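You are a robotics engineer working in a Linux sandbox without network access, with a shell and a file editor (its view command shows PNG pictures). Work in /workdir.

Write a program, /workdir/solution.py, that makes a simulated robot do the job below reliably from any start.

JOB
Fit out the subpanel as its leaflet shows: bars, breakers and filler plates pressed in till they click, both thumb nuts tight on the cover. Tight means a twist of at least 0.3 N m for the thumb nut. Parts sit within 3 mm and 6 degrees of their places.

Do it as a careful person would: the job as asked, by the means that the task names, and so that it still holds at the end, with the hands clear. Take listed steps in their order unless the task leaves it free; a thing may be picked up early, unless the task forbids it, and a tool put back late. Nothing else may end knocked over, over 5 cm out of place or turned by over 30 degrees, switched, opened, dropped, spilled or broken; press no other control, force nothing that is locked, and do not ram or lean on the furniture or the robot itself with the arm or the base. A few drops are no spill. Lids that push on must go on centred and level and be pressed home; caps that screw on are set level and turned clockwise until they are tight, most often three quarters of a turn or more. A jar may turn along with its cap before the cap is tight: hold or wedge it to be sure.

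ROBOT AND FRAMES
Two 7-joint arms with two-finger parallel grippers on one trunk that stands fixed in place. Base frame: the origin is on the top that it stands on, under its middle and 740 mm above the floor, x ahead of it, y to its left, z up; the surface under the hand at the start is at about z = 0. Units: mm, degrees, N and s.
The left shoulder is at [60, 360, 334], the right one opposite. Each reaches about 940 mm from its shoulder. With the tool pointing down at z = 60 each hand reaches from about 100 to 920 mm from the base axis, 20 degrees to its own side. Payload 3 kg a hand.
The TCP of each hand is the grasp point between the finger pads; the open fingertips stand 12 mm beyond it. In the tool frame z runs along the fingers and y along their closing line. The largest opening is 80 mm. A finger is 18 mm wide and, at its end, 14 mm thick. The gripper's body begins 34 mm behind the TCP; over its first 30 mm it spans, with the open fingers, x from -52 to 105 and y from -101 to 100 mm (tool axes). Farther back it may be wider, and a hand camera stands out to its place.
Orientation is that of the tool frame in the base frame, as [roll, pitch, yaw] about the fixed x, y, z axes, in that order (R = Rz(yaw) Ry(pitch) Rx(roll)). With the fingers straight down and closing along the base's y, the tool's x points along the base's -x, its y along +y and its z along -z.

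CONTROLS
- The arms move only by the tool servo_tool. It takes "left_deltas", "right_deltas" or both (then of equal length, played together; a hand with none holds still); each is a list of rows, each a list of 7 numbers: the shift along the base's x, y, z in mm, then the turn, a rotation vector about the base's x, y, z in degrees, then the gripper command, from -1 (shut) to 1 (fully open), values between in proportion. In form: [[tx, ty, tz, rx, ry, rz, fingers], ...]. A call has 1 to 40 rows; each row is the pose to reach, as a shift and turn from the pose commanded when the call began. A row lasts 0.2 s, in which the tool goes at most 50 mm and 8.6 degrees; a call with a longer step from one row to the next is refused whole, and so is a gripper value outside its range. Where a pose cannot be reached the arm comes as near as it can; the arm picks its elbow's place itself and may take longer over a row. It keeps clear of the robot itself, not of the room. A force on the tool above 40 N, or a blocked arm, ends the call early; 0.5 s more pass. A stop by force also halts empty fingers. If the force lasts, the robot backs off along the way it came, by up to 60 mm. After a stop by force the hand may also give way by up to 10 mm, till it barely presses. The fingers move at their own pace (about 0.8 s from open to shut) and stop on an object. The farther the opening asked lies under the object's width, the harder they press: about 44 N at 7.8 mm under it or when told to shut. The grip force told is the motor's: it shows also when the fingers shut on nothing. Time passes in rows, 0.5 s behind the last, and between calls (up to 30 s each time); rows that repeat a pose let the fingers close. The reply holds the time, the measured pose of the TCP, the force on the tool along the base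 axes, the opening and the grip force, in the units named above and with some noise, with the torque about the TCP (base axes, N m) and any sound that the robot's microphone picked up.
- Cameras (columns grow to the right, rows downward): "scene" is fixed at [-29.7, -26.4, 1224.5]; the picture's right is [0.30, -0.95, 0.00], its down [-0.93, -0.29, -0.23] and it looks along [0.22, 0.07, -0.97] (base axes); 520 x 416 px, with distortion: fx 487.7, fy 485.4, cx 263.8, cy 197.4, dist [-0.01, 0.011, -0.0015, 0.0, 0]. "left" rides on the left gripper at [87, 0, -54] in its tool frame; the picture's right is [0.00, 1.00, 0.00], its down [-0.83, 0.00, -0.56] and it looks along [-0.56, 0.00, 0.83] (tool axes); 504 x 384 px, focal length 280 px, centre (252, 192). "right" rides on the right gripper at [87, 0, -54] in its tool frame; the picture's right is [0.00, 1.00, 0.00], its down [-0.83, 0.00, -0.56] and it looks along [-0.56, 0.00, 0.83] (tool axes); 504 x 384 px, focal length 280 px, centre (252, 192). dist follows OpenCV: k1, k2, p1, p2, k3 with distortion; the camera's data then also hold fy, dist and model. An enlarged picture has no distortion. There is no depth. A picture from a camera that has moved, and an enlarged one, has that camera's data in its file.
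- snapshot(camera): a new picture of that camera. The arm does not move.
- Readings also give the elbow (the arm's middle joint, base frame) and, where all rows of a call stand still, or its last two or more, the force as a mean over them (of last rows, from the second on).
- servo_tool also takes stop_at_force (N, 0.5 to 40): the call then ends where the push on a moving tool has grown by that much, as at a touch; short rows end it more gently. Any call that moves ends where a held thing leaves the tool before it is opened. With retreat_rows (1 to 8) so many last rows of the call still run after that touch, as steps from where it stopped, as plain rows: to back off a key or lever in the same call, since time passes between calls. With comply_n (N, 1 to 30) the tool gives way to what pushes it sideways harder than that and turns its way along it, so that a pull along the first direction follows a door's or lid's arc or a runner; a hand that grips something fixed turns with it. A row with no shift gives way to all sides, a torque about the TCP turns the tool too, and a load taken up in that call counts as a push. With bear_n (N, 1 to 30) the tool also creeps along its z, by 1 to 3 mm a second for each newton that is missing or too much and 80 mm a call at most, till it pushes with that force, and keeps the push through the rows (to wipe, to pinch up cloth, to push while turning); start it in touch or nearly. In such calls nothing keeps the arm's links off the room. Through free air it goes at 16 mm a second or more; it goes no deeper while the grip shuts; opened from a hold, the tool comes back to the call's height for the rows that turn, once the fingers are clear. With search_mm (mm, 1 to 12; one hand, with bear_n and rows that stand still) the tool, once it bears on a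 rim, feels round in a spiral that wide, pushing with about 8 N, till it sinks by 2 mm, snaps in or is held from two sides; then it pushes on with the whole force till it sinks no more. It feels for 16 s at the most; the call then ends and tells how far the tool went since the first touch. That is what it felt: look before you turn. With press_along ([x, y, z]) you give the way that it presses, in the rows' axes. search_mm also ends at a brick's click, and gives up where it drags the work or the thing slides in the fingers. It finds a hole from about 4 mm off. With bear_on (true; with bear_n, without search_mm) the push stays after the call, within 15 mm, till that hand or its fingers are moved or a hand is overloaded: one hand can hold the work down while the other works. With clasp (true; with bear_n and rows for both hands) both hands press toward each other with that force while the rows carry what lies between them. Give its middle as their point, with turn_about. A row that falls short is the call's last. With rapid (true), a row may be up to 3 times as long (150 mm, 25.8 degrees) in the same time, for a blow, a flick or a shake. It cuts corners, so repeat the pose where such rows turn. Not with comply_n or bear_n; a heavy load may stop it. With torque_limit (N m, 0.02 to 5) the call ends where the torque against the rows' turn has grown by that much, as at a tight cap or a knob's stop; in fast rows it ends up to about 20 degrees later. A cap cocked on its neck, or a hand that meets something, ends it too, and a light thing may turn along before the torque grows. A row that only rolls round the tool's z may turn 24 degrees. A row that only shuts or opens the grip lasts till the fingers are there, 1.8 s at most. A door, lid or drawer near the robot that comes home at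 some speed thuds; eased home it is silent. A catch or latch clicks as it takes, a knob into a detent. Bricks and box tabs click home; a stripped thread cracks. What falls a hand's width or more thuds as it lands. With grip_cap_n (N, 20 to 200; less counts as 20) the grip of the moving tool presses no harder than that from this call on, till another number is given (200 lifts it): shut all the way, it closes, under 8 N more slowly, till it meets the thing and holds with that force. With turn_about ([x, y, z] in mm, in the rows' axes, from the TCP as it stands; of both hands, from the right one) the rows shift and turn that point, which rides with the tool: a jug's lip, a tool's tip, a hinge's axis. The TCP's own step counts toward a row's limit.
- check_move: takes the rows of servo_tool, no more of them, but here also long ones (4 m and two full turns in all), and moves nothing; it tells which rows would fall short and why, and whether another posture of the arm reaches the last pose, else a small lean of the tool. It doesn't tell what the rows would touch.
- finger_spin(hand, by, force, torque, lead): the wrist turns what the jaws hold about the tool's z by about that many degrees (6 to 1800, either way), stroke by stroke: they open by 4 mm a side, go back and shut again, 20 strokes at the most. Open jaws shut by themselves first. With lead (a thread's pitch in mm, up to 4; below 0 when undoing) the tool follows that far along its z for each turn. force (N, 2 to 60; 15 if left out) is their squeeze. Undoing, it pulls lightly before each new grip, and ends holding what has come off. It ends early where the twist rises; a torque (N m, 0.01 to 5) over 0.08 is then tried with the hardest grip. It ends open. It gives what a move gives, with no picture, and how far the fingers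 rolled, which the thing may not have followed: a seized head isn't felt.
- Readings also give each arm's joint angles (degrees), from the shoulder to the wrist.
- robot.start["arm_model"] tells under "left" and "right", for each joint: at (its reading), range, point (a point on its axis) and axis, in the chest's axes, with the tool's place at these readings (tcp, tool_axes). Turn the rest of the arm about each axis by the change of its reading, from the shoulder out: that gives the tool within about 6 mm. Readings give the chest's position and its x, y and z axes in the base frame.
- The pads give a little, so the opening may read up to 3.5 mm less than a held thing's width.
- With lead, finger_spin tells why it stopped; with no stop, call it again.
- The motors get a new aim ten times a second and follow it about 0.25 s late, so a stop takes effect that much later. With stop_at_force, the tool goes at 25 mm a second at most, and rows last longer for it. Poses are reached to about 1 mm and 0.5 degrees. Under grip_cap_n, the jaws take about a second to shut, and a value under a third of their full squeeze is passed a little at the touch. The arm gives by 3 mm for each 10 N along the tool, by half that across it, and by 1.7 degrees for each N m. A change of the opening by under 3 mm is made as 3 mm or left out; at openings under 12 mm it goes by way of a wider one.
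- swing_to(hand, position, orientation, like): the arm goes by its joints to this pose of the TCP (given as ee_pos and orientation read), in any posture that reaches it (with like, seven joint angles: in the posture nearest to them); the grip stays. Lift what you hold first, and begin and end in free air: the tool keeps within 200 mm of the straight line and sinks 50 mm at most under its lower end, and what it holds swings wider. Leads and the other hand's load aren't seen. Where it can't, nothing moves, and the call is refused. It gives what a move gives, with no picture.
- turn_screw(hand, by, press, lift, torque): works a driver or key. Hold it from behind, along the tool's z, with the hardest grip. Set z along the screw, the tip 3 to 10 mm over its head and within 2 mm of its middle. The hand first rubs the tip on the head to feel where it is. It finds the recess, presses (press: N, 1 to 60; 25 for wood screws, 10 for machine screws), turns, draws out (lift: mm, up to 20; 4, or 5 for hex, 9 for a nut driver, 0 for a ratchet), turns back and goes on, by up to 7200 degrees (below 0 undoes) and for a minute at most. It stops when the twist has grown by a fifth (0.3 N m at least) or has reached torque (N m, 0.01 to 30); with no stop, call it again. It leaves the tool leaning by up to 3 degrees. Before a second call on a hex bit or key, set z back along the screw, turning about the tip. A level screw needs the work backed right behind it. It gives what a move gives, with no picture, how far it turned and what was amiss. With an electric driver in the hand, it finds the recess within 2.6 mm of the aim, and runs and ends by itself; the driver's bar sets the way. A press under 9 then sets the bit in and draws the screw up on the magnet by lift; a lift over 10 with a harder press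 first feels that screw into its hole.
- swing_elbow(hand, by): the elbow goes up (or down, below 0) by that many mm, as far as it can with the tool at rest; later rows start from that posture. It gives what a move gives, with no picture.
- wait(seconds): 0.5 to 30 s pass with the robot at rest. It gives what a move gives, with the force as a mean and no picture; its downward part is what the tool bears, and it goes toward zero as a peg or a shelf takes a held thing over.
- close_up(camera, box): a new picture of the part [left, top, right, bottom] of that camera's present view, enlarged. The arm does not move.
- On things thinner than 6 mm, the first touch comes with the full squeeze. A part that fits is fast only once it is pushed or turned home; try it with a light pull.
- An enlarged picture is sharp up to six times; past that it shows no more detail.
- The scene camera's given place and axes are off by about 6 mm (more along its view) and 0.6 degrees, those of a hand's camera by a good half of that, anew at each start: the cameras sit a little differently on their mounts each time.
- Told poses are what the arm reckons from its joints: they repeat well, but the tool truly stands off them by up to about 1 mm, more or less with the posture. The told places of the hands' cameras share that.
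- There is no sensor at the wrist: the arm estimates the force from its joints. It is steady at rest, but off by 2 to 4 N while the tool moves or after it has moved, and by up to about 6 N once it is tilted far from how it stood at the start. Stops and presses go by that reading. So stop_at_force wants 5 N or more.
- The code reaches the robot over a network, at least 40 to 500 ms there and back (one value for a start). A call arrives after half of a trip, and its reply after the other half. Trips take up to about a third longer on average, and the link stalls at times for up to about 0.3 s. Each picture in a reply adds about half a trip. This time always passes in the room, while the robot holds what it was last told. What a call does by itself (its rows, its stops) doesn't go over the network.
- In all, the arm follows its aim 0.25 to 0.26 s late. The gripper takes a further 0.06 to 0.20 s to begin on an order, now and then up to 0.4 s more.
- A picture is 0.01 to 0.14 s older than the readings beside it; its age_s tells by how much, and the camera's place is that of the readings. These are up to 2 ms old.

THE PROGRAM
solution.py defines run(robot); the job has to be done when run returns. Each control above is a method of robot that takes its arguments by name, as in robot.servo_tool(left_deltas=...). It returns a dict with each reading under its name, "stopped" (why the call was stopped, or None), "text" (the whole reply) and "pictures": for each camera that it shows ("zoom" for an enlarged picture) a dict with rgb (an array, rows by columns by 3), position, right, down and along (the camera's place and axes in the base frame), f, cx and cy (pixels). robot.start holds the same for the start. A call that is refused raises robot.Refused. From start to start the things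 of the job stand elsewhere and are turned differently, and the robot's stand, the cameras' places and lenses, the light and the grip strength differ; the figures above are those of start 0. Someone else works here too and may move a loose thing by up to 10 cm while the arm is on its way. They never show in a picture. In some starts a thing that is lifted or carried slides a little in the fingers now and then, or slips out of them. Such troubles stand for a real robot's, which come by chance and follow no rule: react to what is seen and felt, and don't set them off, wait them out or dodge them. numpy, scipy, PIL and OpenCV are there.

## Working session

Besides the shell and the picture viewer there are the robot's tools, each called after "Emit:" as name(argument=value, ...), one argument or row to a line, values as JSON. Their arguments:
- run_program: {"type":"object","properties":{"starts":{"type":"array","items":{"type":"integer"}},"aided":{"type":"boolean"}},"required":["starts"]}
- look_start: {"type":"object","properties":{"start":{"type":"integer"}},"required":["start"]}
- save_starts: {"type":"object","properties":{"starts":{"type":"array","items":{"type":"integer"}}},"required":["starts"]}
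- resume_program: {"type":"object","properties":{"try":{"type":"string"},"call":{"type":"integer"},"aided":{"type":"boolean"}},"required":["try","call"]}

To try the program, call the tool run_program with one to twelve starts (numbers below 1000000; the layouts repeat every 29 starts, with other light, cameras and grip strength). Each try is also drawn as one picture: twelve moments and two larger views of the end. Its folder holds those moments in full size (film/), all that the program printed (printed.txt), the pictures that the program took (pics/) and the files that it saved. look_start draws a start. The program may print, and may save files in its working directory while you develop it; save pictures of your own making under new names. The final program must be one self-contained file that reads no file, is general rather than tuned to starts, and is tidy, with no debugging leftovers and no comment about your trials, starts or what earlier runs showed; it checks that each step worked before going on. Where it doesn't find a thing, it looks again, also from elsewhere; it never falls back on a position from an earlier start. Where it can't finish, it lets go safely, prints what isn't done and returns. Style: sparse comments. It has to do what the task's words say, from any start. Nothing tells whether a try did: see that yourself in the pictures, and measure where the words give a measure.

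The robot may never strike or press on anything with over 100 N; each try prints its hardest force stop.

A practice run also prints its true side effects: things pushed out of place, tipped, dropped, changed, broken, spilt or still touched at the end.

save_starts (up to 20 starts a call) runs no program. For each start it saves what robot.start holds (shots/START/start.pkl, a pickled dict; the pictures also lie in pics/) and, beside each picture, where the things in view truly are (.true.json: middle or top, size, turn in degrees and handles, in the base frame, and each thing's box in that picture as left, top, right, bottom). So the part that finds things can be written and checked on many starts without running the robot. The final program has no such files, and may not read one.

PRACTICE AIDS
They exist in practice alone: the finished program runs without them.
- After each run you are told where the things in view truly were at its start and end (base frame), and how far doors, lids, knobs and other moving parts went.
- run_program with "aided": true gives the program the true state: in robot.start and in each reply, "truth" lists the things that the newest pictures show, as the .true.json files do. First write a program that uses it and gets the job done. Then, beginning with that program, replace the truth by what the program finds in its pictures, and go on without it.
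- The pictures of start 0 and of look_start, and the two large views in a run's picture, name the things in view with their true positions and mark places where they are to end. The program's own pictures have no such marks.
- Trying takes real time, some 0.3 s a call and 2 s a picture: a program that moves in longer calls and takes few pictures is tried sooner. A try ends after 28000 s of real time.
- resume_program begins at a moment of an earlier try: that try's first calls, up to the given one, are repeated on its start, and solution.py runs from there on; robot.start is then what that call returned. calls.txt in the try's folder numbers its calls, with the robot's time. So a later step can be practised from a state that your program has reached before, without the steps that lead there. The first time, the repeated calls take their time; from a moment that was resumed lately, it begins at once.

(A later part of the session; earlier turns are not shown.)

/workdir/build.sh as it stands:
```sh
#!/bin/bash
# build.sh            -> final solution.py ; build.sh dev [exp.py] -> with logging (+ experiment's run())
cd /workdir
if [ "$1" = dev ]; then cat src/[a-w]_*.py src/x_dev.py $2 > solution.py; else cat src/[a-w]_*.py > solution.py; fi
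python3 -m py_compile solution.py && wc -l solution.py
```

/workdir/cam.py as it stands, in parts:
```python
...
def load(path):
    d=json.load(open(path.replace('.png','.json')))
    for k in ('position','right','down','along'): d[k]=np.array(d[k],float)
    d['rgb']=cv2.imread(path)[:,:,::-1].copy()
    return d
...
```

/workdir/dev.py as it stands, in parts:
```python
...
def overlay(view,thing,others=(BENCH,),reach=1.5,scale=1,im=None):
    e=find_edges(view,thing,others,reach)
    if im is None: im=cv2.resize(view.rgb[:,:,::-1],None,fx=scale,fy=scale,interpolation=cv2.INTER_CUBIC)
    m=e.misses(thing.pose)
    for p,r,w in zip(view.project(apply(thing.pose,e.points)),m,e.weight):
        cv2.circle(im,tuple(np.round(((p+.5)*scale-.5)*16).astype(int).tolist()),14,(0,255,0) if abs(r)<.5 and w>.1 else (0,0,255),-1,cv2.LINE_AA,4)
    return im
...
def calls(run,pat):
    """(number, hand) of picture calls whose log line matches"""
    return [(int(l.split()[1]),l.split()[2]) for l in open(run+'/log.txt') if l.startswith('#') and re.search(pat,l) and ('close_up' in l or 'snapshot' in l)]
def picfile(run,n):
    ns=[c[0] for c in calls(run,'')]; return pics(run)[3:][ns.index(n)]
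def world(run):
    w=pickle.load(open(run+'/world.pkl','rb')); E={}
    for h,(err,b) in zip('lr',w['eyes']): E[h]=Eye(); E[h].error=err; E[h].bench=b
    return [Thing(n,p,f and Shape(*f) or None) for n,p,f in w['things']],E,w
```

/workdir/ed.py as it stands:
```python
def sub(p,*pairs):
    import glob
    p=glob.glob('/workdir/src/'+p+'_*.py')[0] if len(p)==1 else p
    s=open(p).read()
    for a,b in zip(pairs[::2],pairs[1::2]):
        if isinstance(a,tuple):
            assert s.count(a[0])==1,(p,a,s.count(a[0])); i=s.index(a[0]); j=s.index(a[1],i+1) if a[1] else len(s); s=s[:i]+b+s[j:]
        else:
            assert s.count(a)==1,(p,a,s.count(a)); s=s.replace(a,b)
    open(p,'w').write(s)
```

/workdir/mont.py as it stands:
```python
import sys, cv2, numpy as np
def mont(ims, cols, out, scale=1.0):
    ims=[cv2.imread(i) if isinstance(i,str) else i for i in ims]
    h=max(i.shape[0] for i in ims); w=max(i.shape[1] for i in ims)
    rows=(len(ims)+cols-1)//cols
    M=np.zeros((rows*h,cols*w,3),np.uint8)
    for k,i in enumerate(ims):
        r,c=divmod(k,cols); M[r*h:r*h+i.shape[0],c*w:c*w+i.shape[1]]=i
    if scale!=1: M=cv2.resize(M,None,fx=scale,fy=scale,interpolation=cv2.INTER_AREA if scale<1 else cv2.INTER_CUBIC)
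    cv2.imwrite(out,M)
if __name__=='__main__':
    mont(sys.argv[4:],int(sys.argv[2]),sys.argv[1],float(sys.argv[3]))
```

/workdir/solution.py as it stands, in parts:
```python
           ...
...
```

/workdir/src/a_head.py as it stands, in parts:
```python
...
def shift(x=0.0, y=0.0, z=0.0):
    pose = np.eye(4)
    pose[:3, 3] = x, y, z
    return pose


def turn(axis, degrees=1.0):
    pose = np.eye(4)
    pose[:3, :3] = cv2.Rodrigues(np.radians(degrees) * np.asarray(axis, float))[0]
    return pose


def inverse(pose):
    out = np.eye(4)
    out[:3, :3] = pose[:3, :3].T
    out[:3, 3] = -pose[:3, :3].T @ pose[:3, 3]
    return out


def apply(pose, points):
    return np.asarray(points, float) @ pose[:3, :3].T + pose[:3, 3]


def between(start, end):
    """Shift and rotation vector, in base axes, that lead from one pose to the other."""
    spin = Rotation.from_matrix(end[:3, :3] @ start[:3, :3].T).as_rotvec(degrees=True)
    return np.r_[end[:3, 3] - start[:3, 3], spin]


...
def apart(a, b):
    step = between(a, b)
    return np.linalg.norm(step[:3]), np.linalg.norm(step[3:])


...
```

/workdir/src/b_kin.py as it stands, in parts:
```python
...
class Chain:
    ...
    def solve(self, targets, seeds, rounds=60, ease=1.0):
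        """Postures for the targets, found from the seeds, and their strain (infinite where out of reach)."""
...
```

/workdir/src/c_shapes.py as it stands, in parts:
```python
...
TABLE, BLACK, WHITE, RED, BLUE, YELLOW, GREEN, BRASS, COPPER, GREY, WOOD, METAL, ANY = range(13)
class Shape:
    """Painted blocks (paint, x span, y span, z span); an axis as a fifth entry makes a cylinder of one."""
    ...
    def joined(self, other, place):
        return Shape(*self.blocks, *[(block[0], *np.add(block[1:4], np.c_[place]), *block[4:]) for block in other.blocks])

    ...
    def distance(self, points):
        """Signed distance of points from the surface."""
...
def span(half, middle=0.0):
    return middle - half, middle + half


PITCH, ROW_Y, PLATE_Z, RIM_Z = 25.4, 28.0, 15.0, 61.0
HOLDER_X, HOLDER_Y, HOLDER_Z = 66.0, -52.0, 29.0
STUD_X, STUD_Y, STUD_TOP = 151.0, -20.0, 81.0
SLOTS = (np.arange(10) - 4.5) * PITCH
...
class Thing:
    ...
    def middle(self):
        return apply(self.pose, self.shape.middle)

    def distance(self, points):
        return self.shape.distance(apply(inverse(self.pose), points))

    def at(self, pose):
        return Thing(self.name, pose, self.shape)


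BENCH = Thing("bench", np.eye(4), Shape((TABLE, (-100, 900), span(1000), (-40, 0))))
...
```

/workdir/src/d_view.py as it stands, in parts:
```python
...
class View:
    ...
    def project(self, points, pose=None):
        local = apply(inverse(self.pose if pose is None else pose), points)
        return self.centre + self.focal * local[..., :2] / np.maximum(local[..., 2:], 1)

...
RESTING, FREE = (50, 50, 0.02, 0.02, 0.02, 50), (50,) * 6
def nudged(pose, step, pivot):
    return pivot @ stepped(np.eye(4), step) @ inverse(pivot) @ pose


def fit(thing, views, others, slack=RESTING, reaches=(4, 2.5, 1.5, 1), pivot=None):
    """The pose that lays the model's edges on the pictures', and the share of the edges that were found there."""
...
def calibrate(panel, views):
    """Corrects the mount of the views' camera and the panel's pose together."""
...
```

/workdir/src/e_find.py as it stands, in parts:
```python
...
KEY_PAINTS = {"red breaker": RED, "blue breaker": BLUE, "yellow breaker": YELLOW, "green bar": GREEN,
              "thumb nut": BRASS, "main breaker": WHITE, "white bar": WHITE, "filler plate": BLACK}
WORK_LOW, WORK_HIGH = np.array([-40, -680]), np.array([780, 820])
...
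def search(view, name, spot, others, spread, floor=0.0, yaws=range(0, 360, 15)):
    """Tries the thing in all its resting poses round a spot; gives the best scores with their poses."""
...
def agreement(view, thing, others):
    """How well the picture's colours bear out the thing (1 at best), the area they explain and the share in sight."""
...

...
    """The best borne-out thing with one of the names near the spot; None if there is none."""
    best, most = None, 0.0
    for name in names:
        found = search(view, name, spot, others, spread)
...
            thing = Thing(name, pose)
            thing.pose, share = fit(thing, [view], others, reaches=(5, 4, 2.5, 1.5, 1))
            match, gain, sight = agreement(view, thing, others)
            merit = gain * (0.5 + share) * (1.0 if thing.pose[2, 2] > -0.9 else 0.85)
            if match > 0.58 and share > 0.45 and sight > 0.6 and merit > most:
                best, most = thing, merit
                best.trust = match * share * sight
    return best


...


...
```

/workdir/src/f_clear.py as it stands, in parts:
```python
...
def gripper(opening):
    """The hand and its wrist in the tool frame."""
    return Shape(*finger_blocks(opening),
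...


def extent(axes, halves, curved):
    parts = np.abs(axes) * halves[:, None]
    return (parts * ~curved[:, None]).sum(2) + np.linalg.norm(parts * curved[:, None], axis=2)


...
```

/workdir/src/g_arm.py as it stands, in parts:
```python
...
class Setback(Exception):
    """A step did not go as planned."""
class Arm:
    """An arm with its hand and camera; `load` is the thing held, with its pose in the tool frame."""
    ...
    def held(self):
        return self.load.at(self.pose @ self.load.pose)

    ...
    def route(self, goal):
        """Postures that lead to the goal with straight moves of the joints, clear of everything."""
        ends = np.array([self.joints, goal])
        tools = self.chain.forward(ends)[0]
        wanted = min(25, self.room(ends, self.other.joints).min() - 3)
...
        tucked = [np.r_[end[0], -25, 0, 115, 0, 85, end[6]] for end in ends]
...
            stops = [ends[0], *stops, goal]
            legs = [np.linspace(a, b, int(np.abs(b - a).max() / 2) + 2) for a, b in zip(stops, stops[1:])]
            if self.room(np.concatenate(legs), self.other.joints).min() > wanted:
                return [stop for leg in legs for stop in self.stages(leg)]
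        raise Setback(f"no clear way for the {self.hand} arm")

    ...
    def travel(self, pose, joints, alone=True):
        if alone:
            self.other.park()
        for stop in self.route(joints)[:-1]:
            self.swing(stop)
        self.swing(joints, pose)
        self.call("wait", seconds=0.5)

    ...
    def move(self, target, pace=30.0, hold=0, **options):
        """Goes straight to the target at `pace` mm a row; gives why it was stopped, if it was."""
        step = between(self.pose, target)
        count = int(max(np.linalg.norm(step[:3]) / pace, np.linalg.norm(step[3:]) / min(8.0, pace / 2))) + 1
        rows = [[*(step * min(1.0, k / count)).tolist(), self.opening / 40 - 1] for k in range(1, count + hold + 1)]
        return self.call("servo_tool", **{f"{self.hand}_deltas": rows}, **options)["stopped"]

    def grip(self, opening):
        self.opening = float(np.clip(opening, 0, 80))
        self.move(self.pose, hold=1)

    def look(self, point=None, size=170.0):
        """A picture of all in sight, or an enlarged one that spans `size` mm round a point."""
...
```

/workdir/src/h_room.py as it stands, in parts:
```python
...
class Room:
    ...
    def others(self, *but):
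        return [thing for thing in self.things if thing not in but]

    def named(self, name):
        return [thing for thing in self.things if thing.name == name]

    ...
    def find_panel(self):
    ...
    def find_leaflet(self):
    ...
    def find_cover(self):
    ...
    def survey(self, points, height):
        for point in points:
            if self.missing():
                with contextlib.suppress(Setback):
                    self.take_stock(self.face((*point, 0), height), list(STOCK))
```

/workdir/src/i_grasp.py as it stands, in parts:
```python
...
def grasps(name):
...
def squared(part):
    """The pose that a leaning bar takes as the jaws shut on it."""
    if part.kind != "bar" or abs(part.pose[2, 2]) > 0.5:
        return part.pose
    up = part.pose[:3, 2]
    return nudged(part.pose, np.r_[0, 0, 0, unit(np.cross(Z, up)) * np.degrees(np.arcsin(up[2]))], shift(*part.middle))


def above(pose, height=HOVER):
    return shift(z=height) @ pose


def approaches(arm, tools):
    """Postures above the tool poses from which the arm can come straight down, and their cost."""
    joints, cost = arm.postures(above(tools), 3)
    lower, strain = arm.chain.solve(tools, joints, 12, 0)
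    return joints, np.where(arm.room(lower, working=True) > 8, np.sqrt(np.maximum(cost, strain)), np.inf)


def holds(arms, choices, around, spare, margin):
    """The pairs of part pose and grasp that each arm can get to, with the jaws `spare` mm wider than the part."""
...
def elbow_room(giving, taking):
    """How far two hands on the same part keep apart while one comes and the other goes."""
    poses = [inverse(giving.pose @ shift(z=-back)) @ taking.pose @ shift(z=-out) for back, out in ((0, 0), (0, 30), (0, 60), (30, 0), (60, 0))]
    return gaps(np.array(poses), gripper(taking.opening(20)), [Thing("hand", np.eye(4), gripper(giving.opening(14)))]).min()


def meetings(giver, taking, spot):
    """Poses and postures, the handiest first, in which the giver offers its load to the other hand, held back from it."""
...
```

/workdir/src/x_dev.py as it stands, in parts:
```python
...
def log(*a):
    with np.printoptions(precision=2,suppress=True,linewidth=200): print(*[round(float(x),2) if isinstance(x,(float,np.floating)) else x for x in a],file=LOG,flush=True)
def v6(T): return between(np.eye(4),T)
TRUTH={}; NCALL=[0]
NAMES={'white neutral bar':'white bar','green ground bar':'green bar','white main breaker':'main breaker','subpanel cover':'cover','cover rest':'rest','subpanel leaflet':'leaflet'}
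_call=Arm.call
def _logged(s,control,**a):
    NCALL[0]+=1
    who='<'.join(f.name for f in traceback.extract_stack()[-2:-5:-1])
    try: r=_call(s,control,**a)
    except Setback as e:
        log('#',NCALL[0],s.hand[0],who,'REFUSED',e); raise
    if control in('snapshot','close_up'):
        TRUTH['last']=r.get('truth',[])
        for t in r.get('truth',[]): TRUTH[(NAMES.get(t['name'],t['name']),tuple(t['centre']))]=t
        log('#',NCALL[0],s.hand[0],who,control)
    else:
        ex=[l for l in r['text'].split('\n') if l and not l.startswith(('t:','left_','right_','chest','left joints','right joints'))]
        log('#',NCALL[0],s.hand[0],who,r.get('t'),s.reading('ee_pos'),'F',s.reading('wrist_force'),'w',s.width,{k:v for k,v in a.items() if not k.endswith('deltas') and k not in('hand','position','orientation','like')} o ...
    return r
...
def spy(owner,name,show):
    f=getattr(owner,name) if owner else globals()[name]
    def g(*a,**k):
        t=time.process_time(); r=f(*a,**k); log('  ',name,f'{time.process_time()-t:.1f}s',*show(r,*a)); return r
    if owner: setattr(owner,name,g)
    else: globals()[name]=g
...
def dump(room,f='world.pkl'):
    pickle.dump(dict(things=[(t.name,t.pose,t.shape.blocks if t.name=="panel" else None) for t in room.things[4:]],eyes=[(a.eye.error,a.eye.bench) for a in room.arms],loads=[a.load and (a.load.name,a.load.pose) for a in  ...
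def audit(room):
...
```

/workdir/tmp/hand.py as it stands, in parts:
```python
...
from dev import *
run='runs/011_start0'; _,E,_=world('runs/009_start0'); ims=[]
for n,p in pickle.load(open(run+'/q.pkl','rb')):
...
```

View /workdir/tmp/a.png

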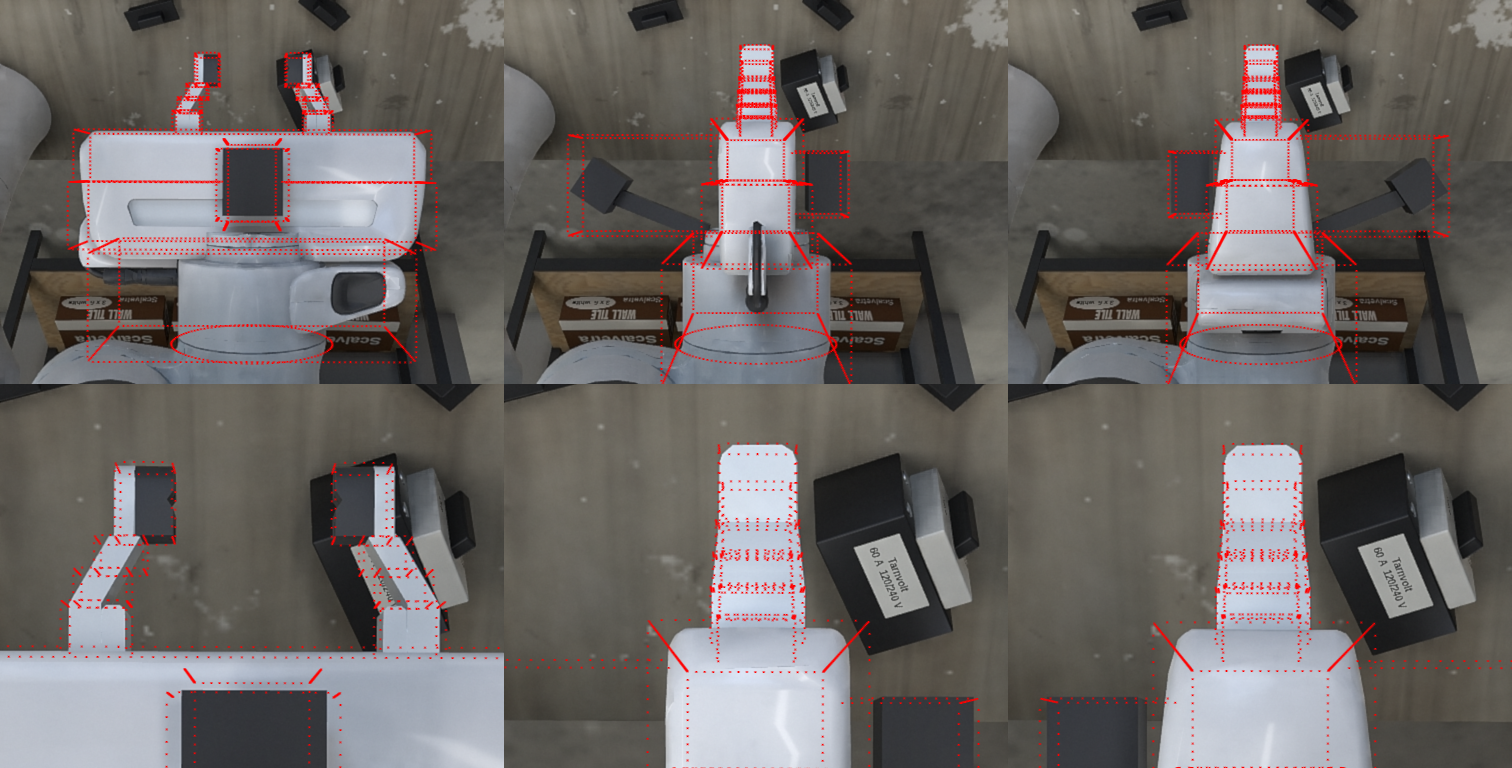

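```bash
cd /workdir
python3 - <<'EOF'
from dev import *
run='runs/011_start0'; _,E,_=world('runs/009_start0'); n,p=pickle.load(open(run+'/q.pkl','rb'))[0]
print(View(load(picfile(run,n)),E['l']).project(apply(p,[(0,80,-130),(0,-80,-130)])))
from ed import sub
sub('f',("                 (ANY, span(21)","\n\n\ndef extent"),'''                 (ANY, span(18), span(100), (-42, -34)), (ANY, span(20.5), span(102), (-64, -42)),
                 (ANY, span(25), span(104), (-110, -64)), (ANY, (-53, -20), span(18), (-84, -45)),
                 (ANY, (74, 107), span(14), (-84, -48)), (ANY, (20, 80), span(6), (-105, -68)),
                 (ANY, span(33), span(94), (-156, -112)), (ANY, span(46), span(46), (-290, -108), 2))''')
sub('g',('        raised = [','            stops = [ends'),'''        raised = [list(self.chain.solve(shift(z=rise) @ tools @ shift(z=-back), ends, 20, 0)[0])
                  for rise, back in ((70, 0), (0, 120), (150, 60))]
        tucked = [np.r_[end[0], -25, 0, 115, 0, 85, end[6]] for end in ends]
        for stops in ([], *raised, [np.mean(tucked, 0)], *[[first, *tucked, last] for first, last in raised]):
''')
sub('e',('def locate(',None),'''def locate(view, names, spot, others, spread=45, hint=None):
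    """The best borne-out thing with one of the names near the spot; None if there is none."""
    best, most = None, 0.0
    for name in names:
        found = search(view, name, spot, others, spread)
        poses = [pose for score, pose in found[:3] if score > max(100, 0.6 * found[0][0])]
        for pose in poses + ([] if hint is None else [hint]):
            thing = Thing(name, pose)
            thing.pose, share = fit(thing, [view], others, reaches=(5, 4, 2.5, 1.5, 1))
            match, gain, sight = agreement(view, thing, others)
            merit = gain * (0.5 + share) * (1.0 if thing.pose[2, 2] > -0.9 else 0.85)
            if match > 0.58 and share > 0.45 and sight > 0.6 and merit > most:
                best, most = thing, merit
                best.trust = match * share * sight
    return best


def twins(thing):
    """The thing's pose and all others that its symmetry makes the same."""
    if thing.kind == "nut":
        return [thing.pose @ nudged(turn(Z, yaw), np.r_[0, 0, 0, flip * X], shift(*thing.shape.middle))
                for yaw in range(0, 360, 30) for flip in (0, 180)]
    return [thing.pose, thing.pose @ turn(Z, 180)] if thing.kind in ("bar", "plate") else [thing.pose]


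def nearest_twin(thing, pose):
    twin = min(twins(thing), key=lambda twin: apart(twin, pose)[1])
    return twin @ turn(Z, between(twin, pose)[3:] @ twin[:3, 2]) if thing.kind == "nut" else twin
''')
EOF
cat > src/j_hands.py <<'EOF'


# ---------------------------------------------------------------- handling parts

class Handler(Room):
    """Picks parts up, passes them from hand to hand, and sets them down."""

    def hover(self, arm, tool):
        joints, cost = approaches(arm, tool[None])
        if np.isinf(cost[0]):
            raise Setback(f"the {arm.hand} arm cannot reach there")
        if max(apart(arm.pose, above(tool))) < 12:
            arm.move(above(tool), 10, hold=1)
        else:
            arm.travel(above(tool), joints[0])

    def confirm(self, arm, part):
        """Looks at a loose part again and notes its pose; forgets the part if it is gone."""
        view = arm.look(part.middle, 2 * part.shape.radius + 50)
        found = locate(view, [part.name], part.middle, self.others(part), 30, part.pose)
        if not found:
            self.things.remove(part)
            raise Setback(f"the {part.name} is not where it was")
        before, part.pose = part.pose, nearest_twin(found, part.pose)
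        if max(apart(before, part.pose)) > 8:
            raise Setback(f"the {part.name} lies differently")

    def gauge(self, arm):
        """Measures how the load sits in the fingers."""
        view = arm.look(arm.held.middle, 1.6 * arm.load.shape.radius + 20)
        tool = view.fingers.pose
        trials = []
        for x, z, pitch in ((0, 0, 0), (-5, 4, 0), (5, 4, 0), (0, 8, 0), (0, 2, -12), (0, 2, 12)):
            guess = arm.load.at(tool @ shift(x, 0, z) @ turn(Y, pitch) @ arm.load.pose)
            trials.append(fit(guess, [view], self.things, (20, 0.5, 20, 0.3, 20, 0.1), (4, 3, 2, 1.2, 0.8), tool))
            if trials[-1][1] > 0.8:
                break
        pose, share = max(trials, key=operator.itemgetter(1))
        if share > 0.4:
            arm.load.pose = inverse(tool) @ pose
        return share

    def seize(self, arm, part, pose, width):
        """Shuts the jaws and makes the part the arm's load, if they are as wide as it."""
        opening = arm.opening
        arm.grip(0)
        if not width - 6 < arm.width < width + 4:
            arm.grip(opening)
            return False
        arm.load = part.at(pose)
        return True

    def pick(self, hold, part):
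        arm, grasp = hold.arm, hold.grasp
        self.hover(arm, hold.pose @ grasp.pose)
        arm.grip(80)
        self.confirm(arm, part)
        tool = squared(part) @ grasp.pose
        arm.grip(grasp.opening(16))
        clear = max(5, apply(part.pose, part.shape.corners)[:, 2].max() + 22 - tool[2, 3])
        stopped = arm.move(above(tool, clear), 15) or arm.move(tool, 3, stop_at_force=10)
        taken = not stopped and self.seize(arm, part, inverse(grasp.pose), grasp.width)
        if taken:
            self.things.remove(part)
        arm.move(above(tool), 12, hold=1)
        if not taken:
            raise Setback(f"the {part.name} was missed")
        self.gauge(arm)

    def release(self, arm, spare=14):
        part, arm.load = arm.held, None
        arm.grip(arm.width + spare)
        return part

    def free_spots(self):
        """Places on the bench in front of both arms, those with the most room round them first."""
        grid = np.array(list(itertools.product(range(240, 601, 20), range(-380, 401, 20), [12.0])))
        room = np.min([thing.distance(grid) for thing in self.others(BENCH)], 0)
        merit = np.minimum(room, 110) - np.linalg.norm(grid[:, :2] - (420, -120), axis=1) / 12
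        found = []
        for spot in grid[np.argsort(-merit)][:300]:
            if all(np.linalg.norm(spot - other) > 90 for other in found):
                found.append(spot)
        return found[:4]

    def hand_over(self, giver, grasp):
        taker = giver.other
        for offer, wait in itertools.islice(meetings(giver, grasp, (380, self.panel.middle[1] - 300)), 4):
            with contextlib.suppress(Setback):
                giver.travel(*offer)
                taker.travel(*wait, alone=False)
                break
        else:
            raise Setback("the hands cannot meet")
        self.gauge(giver)
        taker.grip(80)
        part = giver.held
        view = taker.look(part.middle, 2 * part.shape.radius + 20)
        around = [Thing("hand", giver.pose, gripper(round(giver.width))), *self.things]
        pose, share = fit(part, [view], around, (3, 3, 0.1, 0.05, 0.05, 0.3), (5, 4, 2.5, 1.5, 1), part.pose @ grasp.pose)
        tool = (pose if share > 0.4 else part.pose) @ grasp.pose
        taker.grip(grasp.opening(20))
        stopped = taker.move(tool @ shift(z=-30), 10) or taker.move(tool, 3, stop_at_force=10)
        if stopped or not self.seize(taker, part, inverse(grasp.pose), grasp.width):
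            taker.move(tool @ shift(z=-70), 10)
            raise Setback(f"the {part.name} was not passed over")
        self.release(giver)
        giver.move(giver.pose @ shift(z=-70), 12)
        self.gauge(taker)

    def set_down(self, arm, pose):
        self.hover(arm, pose @ inverse(arm.load.pose))
        self.gauge(arm)
        tool = pose @ inverse(arm.load.pose)
        arm.move(above(tool, 12), 15) or arm.move(above(tool, -1.5), 1.5, stop_at_force=7)
        self.things.append(self.release(arm).at(pose))
        arm.move(above(tool), 15)
EOF
cat > src/k_job.py <<'EOF'


# ---------------------------------------------------------------- the job

LEAFLET = [("white bar", (-HOLDER_X, HOLDER_Y, HOLDER_Z)),
           ("green bar", (HOLDER_X, HOLDER_Y, HOLDER_Z)),
           ("main breaker", (SLOTS[:2].mean(), ROW_Y, PLATE_Z)),
           *[(f"{colour} breaker", (x, ROW_Y, PLATE_Z)) for colour, x in zip(("red", "blue", "blue", "yellow", "red", "blue"), SLOTS[2:])],
           ("cover", (0, 0, RIM_Z)),
           *[("thumb nut", (x, STUD_Y, RIM_Z + 3)) for x in (-STUD_X, STUD_X)],
           *[("filler plate", (x, ROW_Y, RIM_Z - 4.5)) for x in SLOTS[8:]]]


class Fitter(Handler):
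    def puts(self, arms, part, place, choices):
        seats = twins(part.at(self.panel.pose @ shift(*place)))
        return holds(arms, list(itertools.product(seats, choices)), self.others(part), 6, 0.2)

    def sight_panel(self, arm, place):
        views = [arm.look(apply(self.panel.pose, place), 200)]
        pose, share = fit(self.panel, views, self.others(self.panel) + [arm.held], (3, 3, 0.3, 0.02, 0.02, 0.3), (4, 3, 2, 1.2, 0.8), self.panel.pose @ shift(*place))
        return pose, share

    def seat(self, put, place):
        arm, kind = put.arm, put.arm.load.kind
        goal = inverse(self.panel.pose) @ put.pose
        self.hover(arm, put.pose @ inverse(arm.load.pose))
        self.gauge(arm)
        panel, _ = self.sight_panel(arm, place)
        aside = 3 * (kind == "breaker")
        arm.move(panel @ shift(aside, 0, 65) @ goal @ inverse(arm.load.pose), 10)
        arm.move(panel @ shift(aside, 0, 18) @ goal @ inverse(arm.load.pose), 4, stop_at_force=10, hold=2)
        self.gauge(arm)
        self.sight_panel(arm, place)
        tool = panel @ goal @ inverse(arm.load.pose)
        for _ in range(3):
            arm.move(above(tool, 15), 2, hold=2)
            log('   off', between(above(tool, 15), arm.pose))
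        arm.move(above(tool, -3), 1, stop_at_force=7)
        log('   touch', between(tool, arm.pose))
        arm.move(arm.pose, hold=12, bear_n=30, press_along=[0, 0, -1])
        log('   press', between(tool, arm.pose))
        self.gauge(arm)
        arm.move(above(arm.pose, 6), 2)
        log('   eased', between(tool, arm.pose))
        part = self.release(arm, 8)
        arm.move(above(tool), 12, hold=2)
        view = arm.look(part.middle, 150)
        pose, share = fit(part.at(panel @ goal), [view], self.things, FREE)
        log('   seated', between(panel @ goal, pose), share, [t for t in TRUTH['last'] if np.linalg.norm(t['centre'] - part.middle) < 15], apply(panel @ goal, part.shape.middle))
        self.panel.shape = self.panel.shape.joined(part.shape, place)

    def fit_part(self, name, place):
        options = []
        for part in self.named(name):
            picks = holds(self.arms, [(squared(part), grasp) for grasp in grasps(name)], self.others(part), 16, 2.5)
            puts = self.puts(self.arms, part, place, [grasp for grasp in grasps(name) if grasp.seats])
            options += [(a.cost + b.cost + 4 * (a.arm is not b.arm), part, a, b) for a in picks for b in puts
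                        if a.arm is not b.arm or a.grasp is b.grasp]
        for _, part, a, b in sorted(options, key=operator.itemgetter(0)):
            if a.arm is b.arm or elbow_room(a.grasp, b.grasp) > 8:
                break
        else:
            raise Setback('no plan')
        log('PLAN', name, _, a.arm.hand, a.grasp.width, v6(a.grasp.pose), b.arm.hand, b.grasp.width, v6(b.grasp.pose))
        self.pick(a, part)
        if a.arm is not b.arm:
            self.hand_over(a.arm, b.grasp)
        self.seat(b, place)
EOF
cat >> src/x_dev.py <<'EOF'
spy(Handler,'gauge',lambda r,s,arm:(r,v6(inverse(arm.load.pose)) if arm.load else None))
spy(Fitter,'sight_panel',lambda r,s,arm,*a:(r[1],between(s.panel.pose,r[0])))
EOF
cat > tmp/e4.py <<'EOF'
def run(robot):
    room=Fitter(robot)
    try:
        room.find_panel(); room.find_leaflet()
        room.calibrate(room.right); room.calibrate(room.left)
        room.find_cover()
        room.survey([(470,300),(200,200),(470,0),(200,-60),(500,-330),(240,-420)],450)
        audit(room); dump(room)
        for name,place in LEAFLET[:5]: room.fit_part(name,place)
    except Exception: log(traceback.format_exc())
    log('cpu',time.process_time())
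EOF
./build.sh dev tmp/e4.py
```

```text
[[118.05 291.32]
 [384.79 291.97]]
1347 solution.py
```

Emit:
run_program(
  starts=[0],
  aided=true,
)

```text
start 0: the program ran to its end; ended at 256 s after 171 calls; force stops 0; side effects: pn neutral is still touched; picture: runs/012_start0/film.png
truly, at the start (base frame, mm): subpanel cover middle [277.0, 601.0, 22.0], turned -58.0 degrees; white neutral bar middle [461.0, -9.0, 7.0], turned 71.0 degrees; green ground bar middle [247.0, -35.0, 7.0], turned 33.0 degrees; white main breaker middle [454.0, -308.0, 25.0], turned 40.0 degrees; red breaker middle [111.0, 35.0, 12.0], turned -62.0 degrees; blue breaker middle [145.0, 169.0, 35.0], turned 157.0 degrees; blue breaker middle [316.0, -134.0, 12.0], turned 99.0 degrees; yellow breaker middle [564.0, 4.0, 12.0], turned 96.0 degrees; red breaker middle [565.0, -130.0, 12.0], turned -36.0 degrees; blue breaker middle [122.0, -76.0, 12.0], turned -119.0 degrees; filler plate middle [458.0, -213.0, 11.0], turned 49.0 degrees; filler plate middle [271.0, -222.0, 11.0], turned -73.0 degrees; thumb nut middle [216.0, 134.0, 9.0], turned -91.0 degrees; thumb nut middle [460.0, 166.0, 9.0], turned 9.0 degrees; subpanel leaflet middle [652.0, 275.0, 133.0], turned -91.0 degrees; cover rest middle [310.0, 521.0, 9.0], turned -70.0 degrees
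truly, at the end (base frame, mm): subpanel cover middle [277.0, 601.0, 22.0], turned -58.0 degrees; white neutral bar middle [417.0, -96.0, 138.0], turned 11.0 degrees; green ground bar middle [247.0, -35.0, 7.0], turned 33.0 degrees; white main breaker middle [454.0, -308.0, 25.0], turned 40.0 degrees; red breaker middle [111.0, 35.0, 12.0], turned -62.0 degrees; blue breaker middle [145.0, 169.0, 35.0], turned 157.0 degrees; blue breaker middle [316.0, -134.0, 12.0], turned 99.0 degrees; yellow breaker middle [564.0, 4.0, 12.0], turned 96.0 degrees; red breaker middle [565.0, -130.0, 12.0], turned -36.0 degrees; blue breaker middle [122.0, -76.0, 12.0], turned -119.0 degrees; filler plate middle [458.0, -213.0, 11.0], turned 49.0 degrees; filler plate middle [271.0, -222.0, 11.0], turned -73.0 degrees; thumb nut middle [216.0, 134.0, 9.0], turned -91.0 degrees; thumb nut middle [460.0, 166.0, 9.0], turned 9.0 degrees; subpanel leaflet middle [652.0, 275.0, 133.0], turned -91.0 degrees
```

```bash
cd /workdir; grep -E "BAD|MISSED|REFUSED|  calibrate" runs/012_start0/log.txt; sed -n '/PLAN/,$p' runs/012_start0/log.txt | grep -vE "^#.*(swing<|look<| travel<)" | cut -c1-260 | sed 's/  */ /g'
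```

```text
   calibrate 2.9s [ 0.33 -1.16  0.74  0.09 -0.05  0.07] [324.21 200.2    0.09  -0.13   0.01 -89.91]
# 62 l swing<travel<face REFUSED swing_to was refused: it found no way there; nothing moved
# 85 l swing<travel<face REFUSED swing_to was refused: it found no way there; nothing moved
   calibrate 2.5s [-1.35 -0.72 -1.41 -0.07  0.16 -0.14] [324.87 199.56   0.12  -0.17   0.05 -89.9 ]
PLAN white bar 8.37 left 24 [-38. 8.52 12. 89.44 11.77 11.77] right 16 [ 0. 0. 15.92 178.46 0. -23.49]
# 139 l move<grip<pick 202.4 [448.8 -45.8 100.8] F [-0.2 1.2 -0.8] w 80.2 
 locate 0.7s ['white bar'] [461.23 -9.39 7.41] -> white bar [460.88 -9.26 7.41] z [ 0.92 -0.32 -0.21] x [0.33 0.95 0. ] 0.83
# 141 l move<grip<pick 204.9 [448.8 -45.8 100.8] F [-0.1 1.2 -0.8] w 39.9 
# 142 l move<pick<fit_part 206.5 [448.2 -44.3 39.7] F [-0.4 0.9 0.9] w 39.9 
# 143 l move<pick<fit_part 208.7 [449. -45.8 15.6] F [-0.8 1.3 0.6] w 39.9 {'stop_at_force': 10}
# 144 l move<grip<seize 210.2 [448.9 -45.8 15.5] F [-0.9 1.6 -0.2] w 23.6 
# 145 l move<pick<fit_part 212.6 [448.6 -45. 101.7] F [-2.7 0.9 -0.8] w 23.6 
 gauge 0.1s 0.9 [-39.89 6.62 12.4 89.47 10.55 10.62]
 gauge 0.1s 0.92 [-39.79 6.8 12.34 89.45 10.51 10.62]
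# 158 r move<grip<hand_over 237.3 [ 452.1 -154.5 168.6] F [ 0.3 -0.8 -0.1] w 80.2 
# 160 r move<grip<hand_over 239.0 [ 452.1 -154.5 168.6] F [ 0.2 -0.8 -0.1] w 35.7 
# 161 r move<hand_over<fit_part 240.6 [ 431.1 -123.5 151.9] F [ 0.3 -1.6 -0.8] w 35.7 
# 162 r move<hand_over<fit_part 243.2 [ 418.5 -100.1 139.9] F [ 1.1 -2.4 -1.6] w 35.7 {'stop_at_force': 10}
# 163 r move<grip<seize 244.6 [ 418.6 -100.1 140.2] F [ 1.7 -1.1 -0.2] w 15.2 
# 164 l move<grip<release 245.8 [ 379.7 -100.6 150.1] F [0.8 1.5 0. ] w 37.2 
# 165 l move<hand_over<fit_part 247.7 [363.7 -73. 212.4] F [ 0.7 0.5 -1.8] w 37.2 
 gauge 0.1s 0.91 [ 0.03 0.36 16.61 178.67 0.02 -21.75]
Traceback (most recent call last):
 File "solution.py", line 1345, in run
 for name,place in LEAFLET[:5]: room.fit_part(name,place)
 ~~~~~~~~~~~~~^^^^^^^^^^^^
 File "solution.py", line 1287, in fit_part
 self.seat(b, place)
 ~~~~~~~~~^^^^^^^^^^
 File "solution.py", line 1245, in seat
 self.hover(arm, put.pose @ inverse(arm.load.pose))
 ~~~~~~~~~~^^^^^^^^^^^^^^^^^^^^^^^^^^^^^^^^^^^^^^^^
 File "solution.py", line 1116, in hover
 arm.travel(above(tool), joints[0])
 ~~~~~~~~~~^^^^^^^^^^^^^^^^^^^^^^^^
 File "solution.py", line 827, in travel
 for stop in self.route(joints)[:-1]:
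 ~~~~~~~~~~^^^^^^^^
 File "solution.py", line 814, in route
 raise Setback(f"no clear way for the {self.hand} arm")
<run_path>.Setback: no clear way for the right arm

cpu 25.23
```

```bash
cd /workdir && python3 - <<'EOF'
from ed import sub
sub('x',"'REFUSED',e); raise","'REFUSED',e,s.joints.tolist(),np.round(a.get('like',0),1).tolist(),s.other.joints.tolist()); raise")
open('src/x_dev.py','a').write('''_route=Arm.route
def route(s,goal):
    try: return _route(s,goal)
    except Setback: log('NOROUTE',s.hand,s.joints.tolist(),goal.round(1).tolist(),s.other.joints.tolist()); raise
Arm.route=route
def restore(room,w):
    room.things+=[Thing(n,p,f and Shape(*f) or None) for n,p,f in w['things']]; room.panel=room.named('panel')[0]
    for a,(e,b),l in zip(room.arms,w['eyes'],w['loads']): a.eye.error=e; a.eye.bench=b; a.load=l and Thing(*l); a.opening=0 if l else a.width
''')
sub('f',"(ANY, span(33), span(94), (-156, -112)), ","(ANY, span(33), (-90, 0), (-156, -112)), (ANY, span(8), (0, 104), (-130, -110)),\n                 ")
EOF
cat > tmp/e4.py <<'EOF'
def run(robot):
    room=Fitter(robot)
    try:
        restore(room,pickle.load(open('/workdir/runs/012_start0/world.pkl','rb')))
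        for name,place in LEAFLET[2:5]+LEAFLET[:2]: room.fit_part(name,place)
    except Exception: log(traceback.format_exc())
    log('cpu',time.process_time())
EOF
cat > lg.sh <<'EOF'
#!/bin/bash
# lg.sh RUNGLOB [extra exclude regex]
cat /workdir/runs/$1/log.txt | grep -vE "^#.* (swing<[a-z_<]* [0-9]|look<|travel<)${2:+|$2}" | sed -E 's/  */ /g; s/\[ /[/g' | cut -c1-${W:-260}
EOF
chmod +x lg.sh; ./build.sh dev tmp/e4.py; sed -n '/# 165/,/Traceback/p' runs/012_start0/log.txt | cut -c1-100
```

```text
1352 solution.py
# 165 l move<hand_over<fit_part 247.7 [363.7 -73.  212.4] F [ 0.7  0.5 -1.8] w 37.2 
# 166 r look<gauge<g close_up
   gauge 0.1s 0.91 [  0.03   0.36  16.61 178.67   0.02 -21.75]
# 167 l swing<travel<park 249.2 [363.6 -73.2 283.2] F [ 1.8  0.7 -0.7] w 37.2 
# 168 l swing<travel<park 251.7 [586.  338.  372.7] F [-0.1  0.2 -0.2] w 37.2 
# 169 l swing<travel<park 254.0 [331.4 748.9 469.8] F [-0.7 -0.1 -1.7] w 37.2 
# 170 l swing<travel<park 255.1 [332.4 748.8 400. ] F [-1.8  3.4 -0.1] w 37.2 
# 171 l travel<park<travel 256.2 [332.4 748.9 399.8] F [-2.   3.3 -0.4] w 37.2 {'seconds': 0.5}
Traceback (most recent call last):
```

Emit:
run_program(
  starts=[0],
  aided=true,
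)

```text
start 0: the program ran to its end; ended at 52 s after 33 calls; force stops 0; side effects: none; picture: runs/013_start0/film.png
truly, at the start (base frame, mm): subpanel cover middle [277.0, 601.0, 22.0], turned -58.0 degrees; white neutral bar middle [461.0, -9.0, 7.0], turned 71.0 degrees; green ground bar middle [247.0, -35.0, 7.0], turned 33.0 degrees; white main breaker middle [454.0, -308.0, 25.0], turned 40.0 degrees; red breaker middle [111.0, 35.0, 12.0], turned -62.0 degrees; blue breaker middle [145.0, 169.0, 35.0], turned 157.0 degrees; blue breaker middle [316.0, -134.0, 12.0], turned 99.0 degrees; yellow breaker middle [564.0, 4.0, 12.0], turned 96.0 degrees; red breaker middle [565.0, -130.0, 12.0], turned -36.0 degrees; blue breaker middle [122.0, -76.0, 12.0], turned -119.0 degrees; filler plate middle [458.0, -213.0, 11.0], turned 49.0 degrees; filler plate middle [271.0, -222.0, 11.0], turned -73.0 degrees; thumb nut middle [216.0, 134.0, 9.0], turned -91.0 degrees; thumb nut middle [460.0, 166.0, 9.0], turned 9.0 degrees; subpanel leaflet middle [652.0, 275.0, 133.0], turned -91.0 degrees; cover rest middle [310.0, 521.0, 9.0], turned -70.0 degrees
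truly, at the end (base frame, mm): subpanel cover middle [277.0, 601.0, 22.0], turned -58.0 degrees; green ground bar middle [247.0, -35.0, 7.0], turned 33.0 degrees; white main breaker middle [353.0, 302.0, 51.0], turned -90.0 degrees; red breaker middle [111.0, 35.0, 12.0], turned -62.0 degrees; blue breaker middle [145.0, 169.0, 35.0], turned 157.0 degrees; blue breaker middle [316.0, -134.0, 12.0], turned 99.0 degrees; yellow breaker middle [564.0, 4.0, 12.0], turned 96.0 degrees; blue breaker middle [122.0, -76.0, 12.0], turned -119.0 degrees; filler plate middle [271.0, -222.0, 11.0], turned -73.0 degrees; thumb nut middle [216.0, 134.0, 9.0], turned -91.0 degrees; thumb nut middle [460.0, 166.0, 9.0], turned 9.0 degrees; cover rest middle [310.0, 521.0, 9.0], turned -70.0 degrees; subpanel leaflet middle [652.0, 275.0, 133.0], turned -91.0 degrees
```

```bash
cd /workdir && ./lg.sh '013*'
```

```text
PLAN main breaker 3.7 right 46 [0. 0. 59.85 166.3 0. -68.88] right 46 [0. 0. 59.85 166.3 0. -68.88]
# 5 r move<grip<pick 10.1 [476.1 -298.8 110.1] F [0.6 1.5 0.4] w 80.2 
 locate 0.5s ['main breaker'] [452.69 -307.71 25.25] -> main breaker [452.6 -307.6 25.25] z [0.93 0.38 0. ] x [-0. -0. 1.] 0.92
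# 7 r move<grip<pick 12.0 [476.1 -298.1 110.1] F [0.5 1.5 0.3] w 61.9 
# 8 r move<pick<fit_part 13.2 [475.9 -297.9 72.1] F [0.7 -0.5 0. ] w 61.9 
# 9 r move<pick<fit_part 17.0 [476.2 -298.4 25.6] F [-0.3 -0.1 1.3] w 61.9 {'stop_at_force': 10}
# 10 r move<grip<seize 18.7 [476.3 -298.3 25.7] F [-0.4 0.4 1.1] w 46.0 
# 11 r move<pick<fit_part 21.2 [476.3 -298.5 110. ] F [-0.5 -0.8 -2.6] w 46.0 
 gauge 0.0s 0.97 [1.79 0.07 59.96 166.13 0.03 -69.13]
 gauge 0.1s 0.98 [1.54 0.11 60.22 168.7 0.03 -62.57]
 sight_panel 0.1s 0.46 [-2.85 1.94 0.01 0. 0. -0. ]
# 20 r move<seat<fit_part 31.4 [350.8 298.4 140.2] F [-0.4 -1.2 -3.4] w 45.6 
# 21 r move<seat<fit_part 34.8 [349.8 298.6 93. ] F [0.5 -0.3 -2.2] w 45.6 {'stop_at_force': 10}
 gauge 0.1s 0.97 [1.81 0.09 60.43 168.39 0.03 -63.41]
 sight_panel 0.1s 0.68 [-0.92 1.7 0.08 0. 0. 0.04]
# 24 r move<seat<fit_part 36.8 [349.7 301.1 90.4] F [-0.3 0.1 -1.6] w 45.6 
 off [-0.43 -0.34 0.05 -0.39 -0.42 0.37]
# 25 r move<seat<fit_part 38.0 [350.6 301.4 89.7] F [0.5 -0.2 -2. ] w 45.6 
 off [0.47 -0.04 -0.65 -0.09 0.26 -0.04]
# 26 r move<seat<fit_part 39.2 [349.9 301.5 90.6] F [0.4 -0.3 -2. ] w 45.6 
 off [-0.23 0.06 0.25 0.11 -0.27 -0.1 ]
# 27 r move<seat<fit_part 42.5 [351.4 301.1 82.2] F [1.6 -1.2 -2.8] w 45.6 {'stop_at_force': 7} stopped in row 14 (right hand): the force on the tool changed by as much as was asked; the commanded pose now lies on the row's line, as far along as the tool got
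 touch [1.27 -0.34 6.85 0.11 -0.34 -0.07]
# 28 r move<seat<fit_part 45.8 [353.2 300.9 75.7] F [1.5 -11.8 27.4] w 45.6 {'bear_n': 30, 'press_along': [0, 0, -1]} heard: snap
 press [3.07 -0.54 0.35 0.71 -0.27 -0.21]
 gauge 0.1s 0.96 [1.92 0.13 60.3 167.86 0.02 -64.9 ]
# 30 r move<seat<fit_part 47.4 [353.2 300.9 75.7] F [2.4 -7.7 18.3] w 45.6 
 eased [3.07 -0.54 0.35 0.71 -0.19 -0.14]
# 31 r move<grip<release 49.4 [353.2 300.9 75.7] F [0.3 -0.3 -2.1] w 53.6 
# 32 r move<seat<fit_part 52.0 [346.6 302.3 149.3] F [-0.1 -1. -2.1] w 53.6 
 seated [2.33 0.25 0.03 -0.12 -0.09 0.2 ] 0.68 [{'name': 'white main breaker', 'centre': [353.0, 302.0, 51.0], 'size': [50.0, 76.0, 70.0], 'yaw': -90.0, 'tilt': 0, 'foot_top_z': [16.0, 86.0]}] [349.97 303.17 49.42]
Traceback (most recent call last):
 File "solution.py", line 1350, in run
 for name,place in LEAFLET[2:5]+LEAFLET[:2]: room.fit_part(name,place)
 ~~~~~~~~~~~~~^^^^^^^^^^^^
 File "solution.py", line 1288, in fit_part
 self.seat(b, place)
 ~~~~~~~~~^^^^^^^^^^
 File "solution.py", line 1270, in seat
 self.panel.shape = self.panel.shape.joined(part.shape, place)
 ~~~~~~~~~~~~~~~~~~~~~~~^^^^^^^^^^^^^^^^^^^
 File "solution.py", line 166, in joined
 return Shape(*self.blocks, *[(block[0], *np.add(block[1:4], np.c_[place]), *block[4:]) for block in other.blocks])
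 ~~~~~~^^^^^^^^^^^^^^^^^^^^^^^^^^
ValueError: operands could not be broadcast together with shapes (3,2) (1,3) 

cpu 2.25
```

```bash
cd /workdir
python3 - <<'EOF'
from ed import sub
sub('c','np.c_[place]','np.reshape(place, (3, 1))')
from dev import *
T,E,w=world('runs/012_start0'); run='runs/013_start0'; ims=[]
for n,h in calls(run,''):
    v=View(load(picfile(run,n)),E[h],46); ims.append(overlay(v,T[0]) if n in(19,23) else v.rgb[:,:,::-1])
mont(ims,4,'tmp/a.png',.75)
EOF
```

```text
(no output)
```

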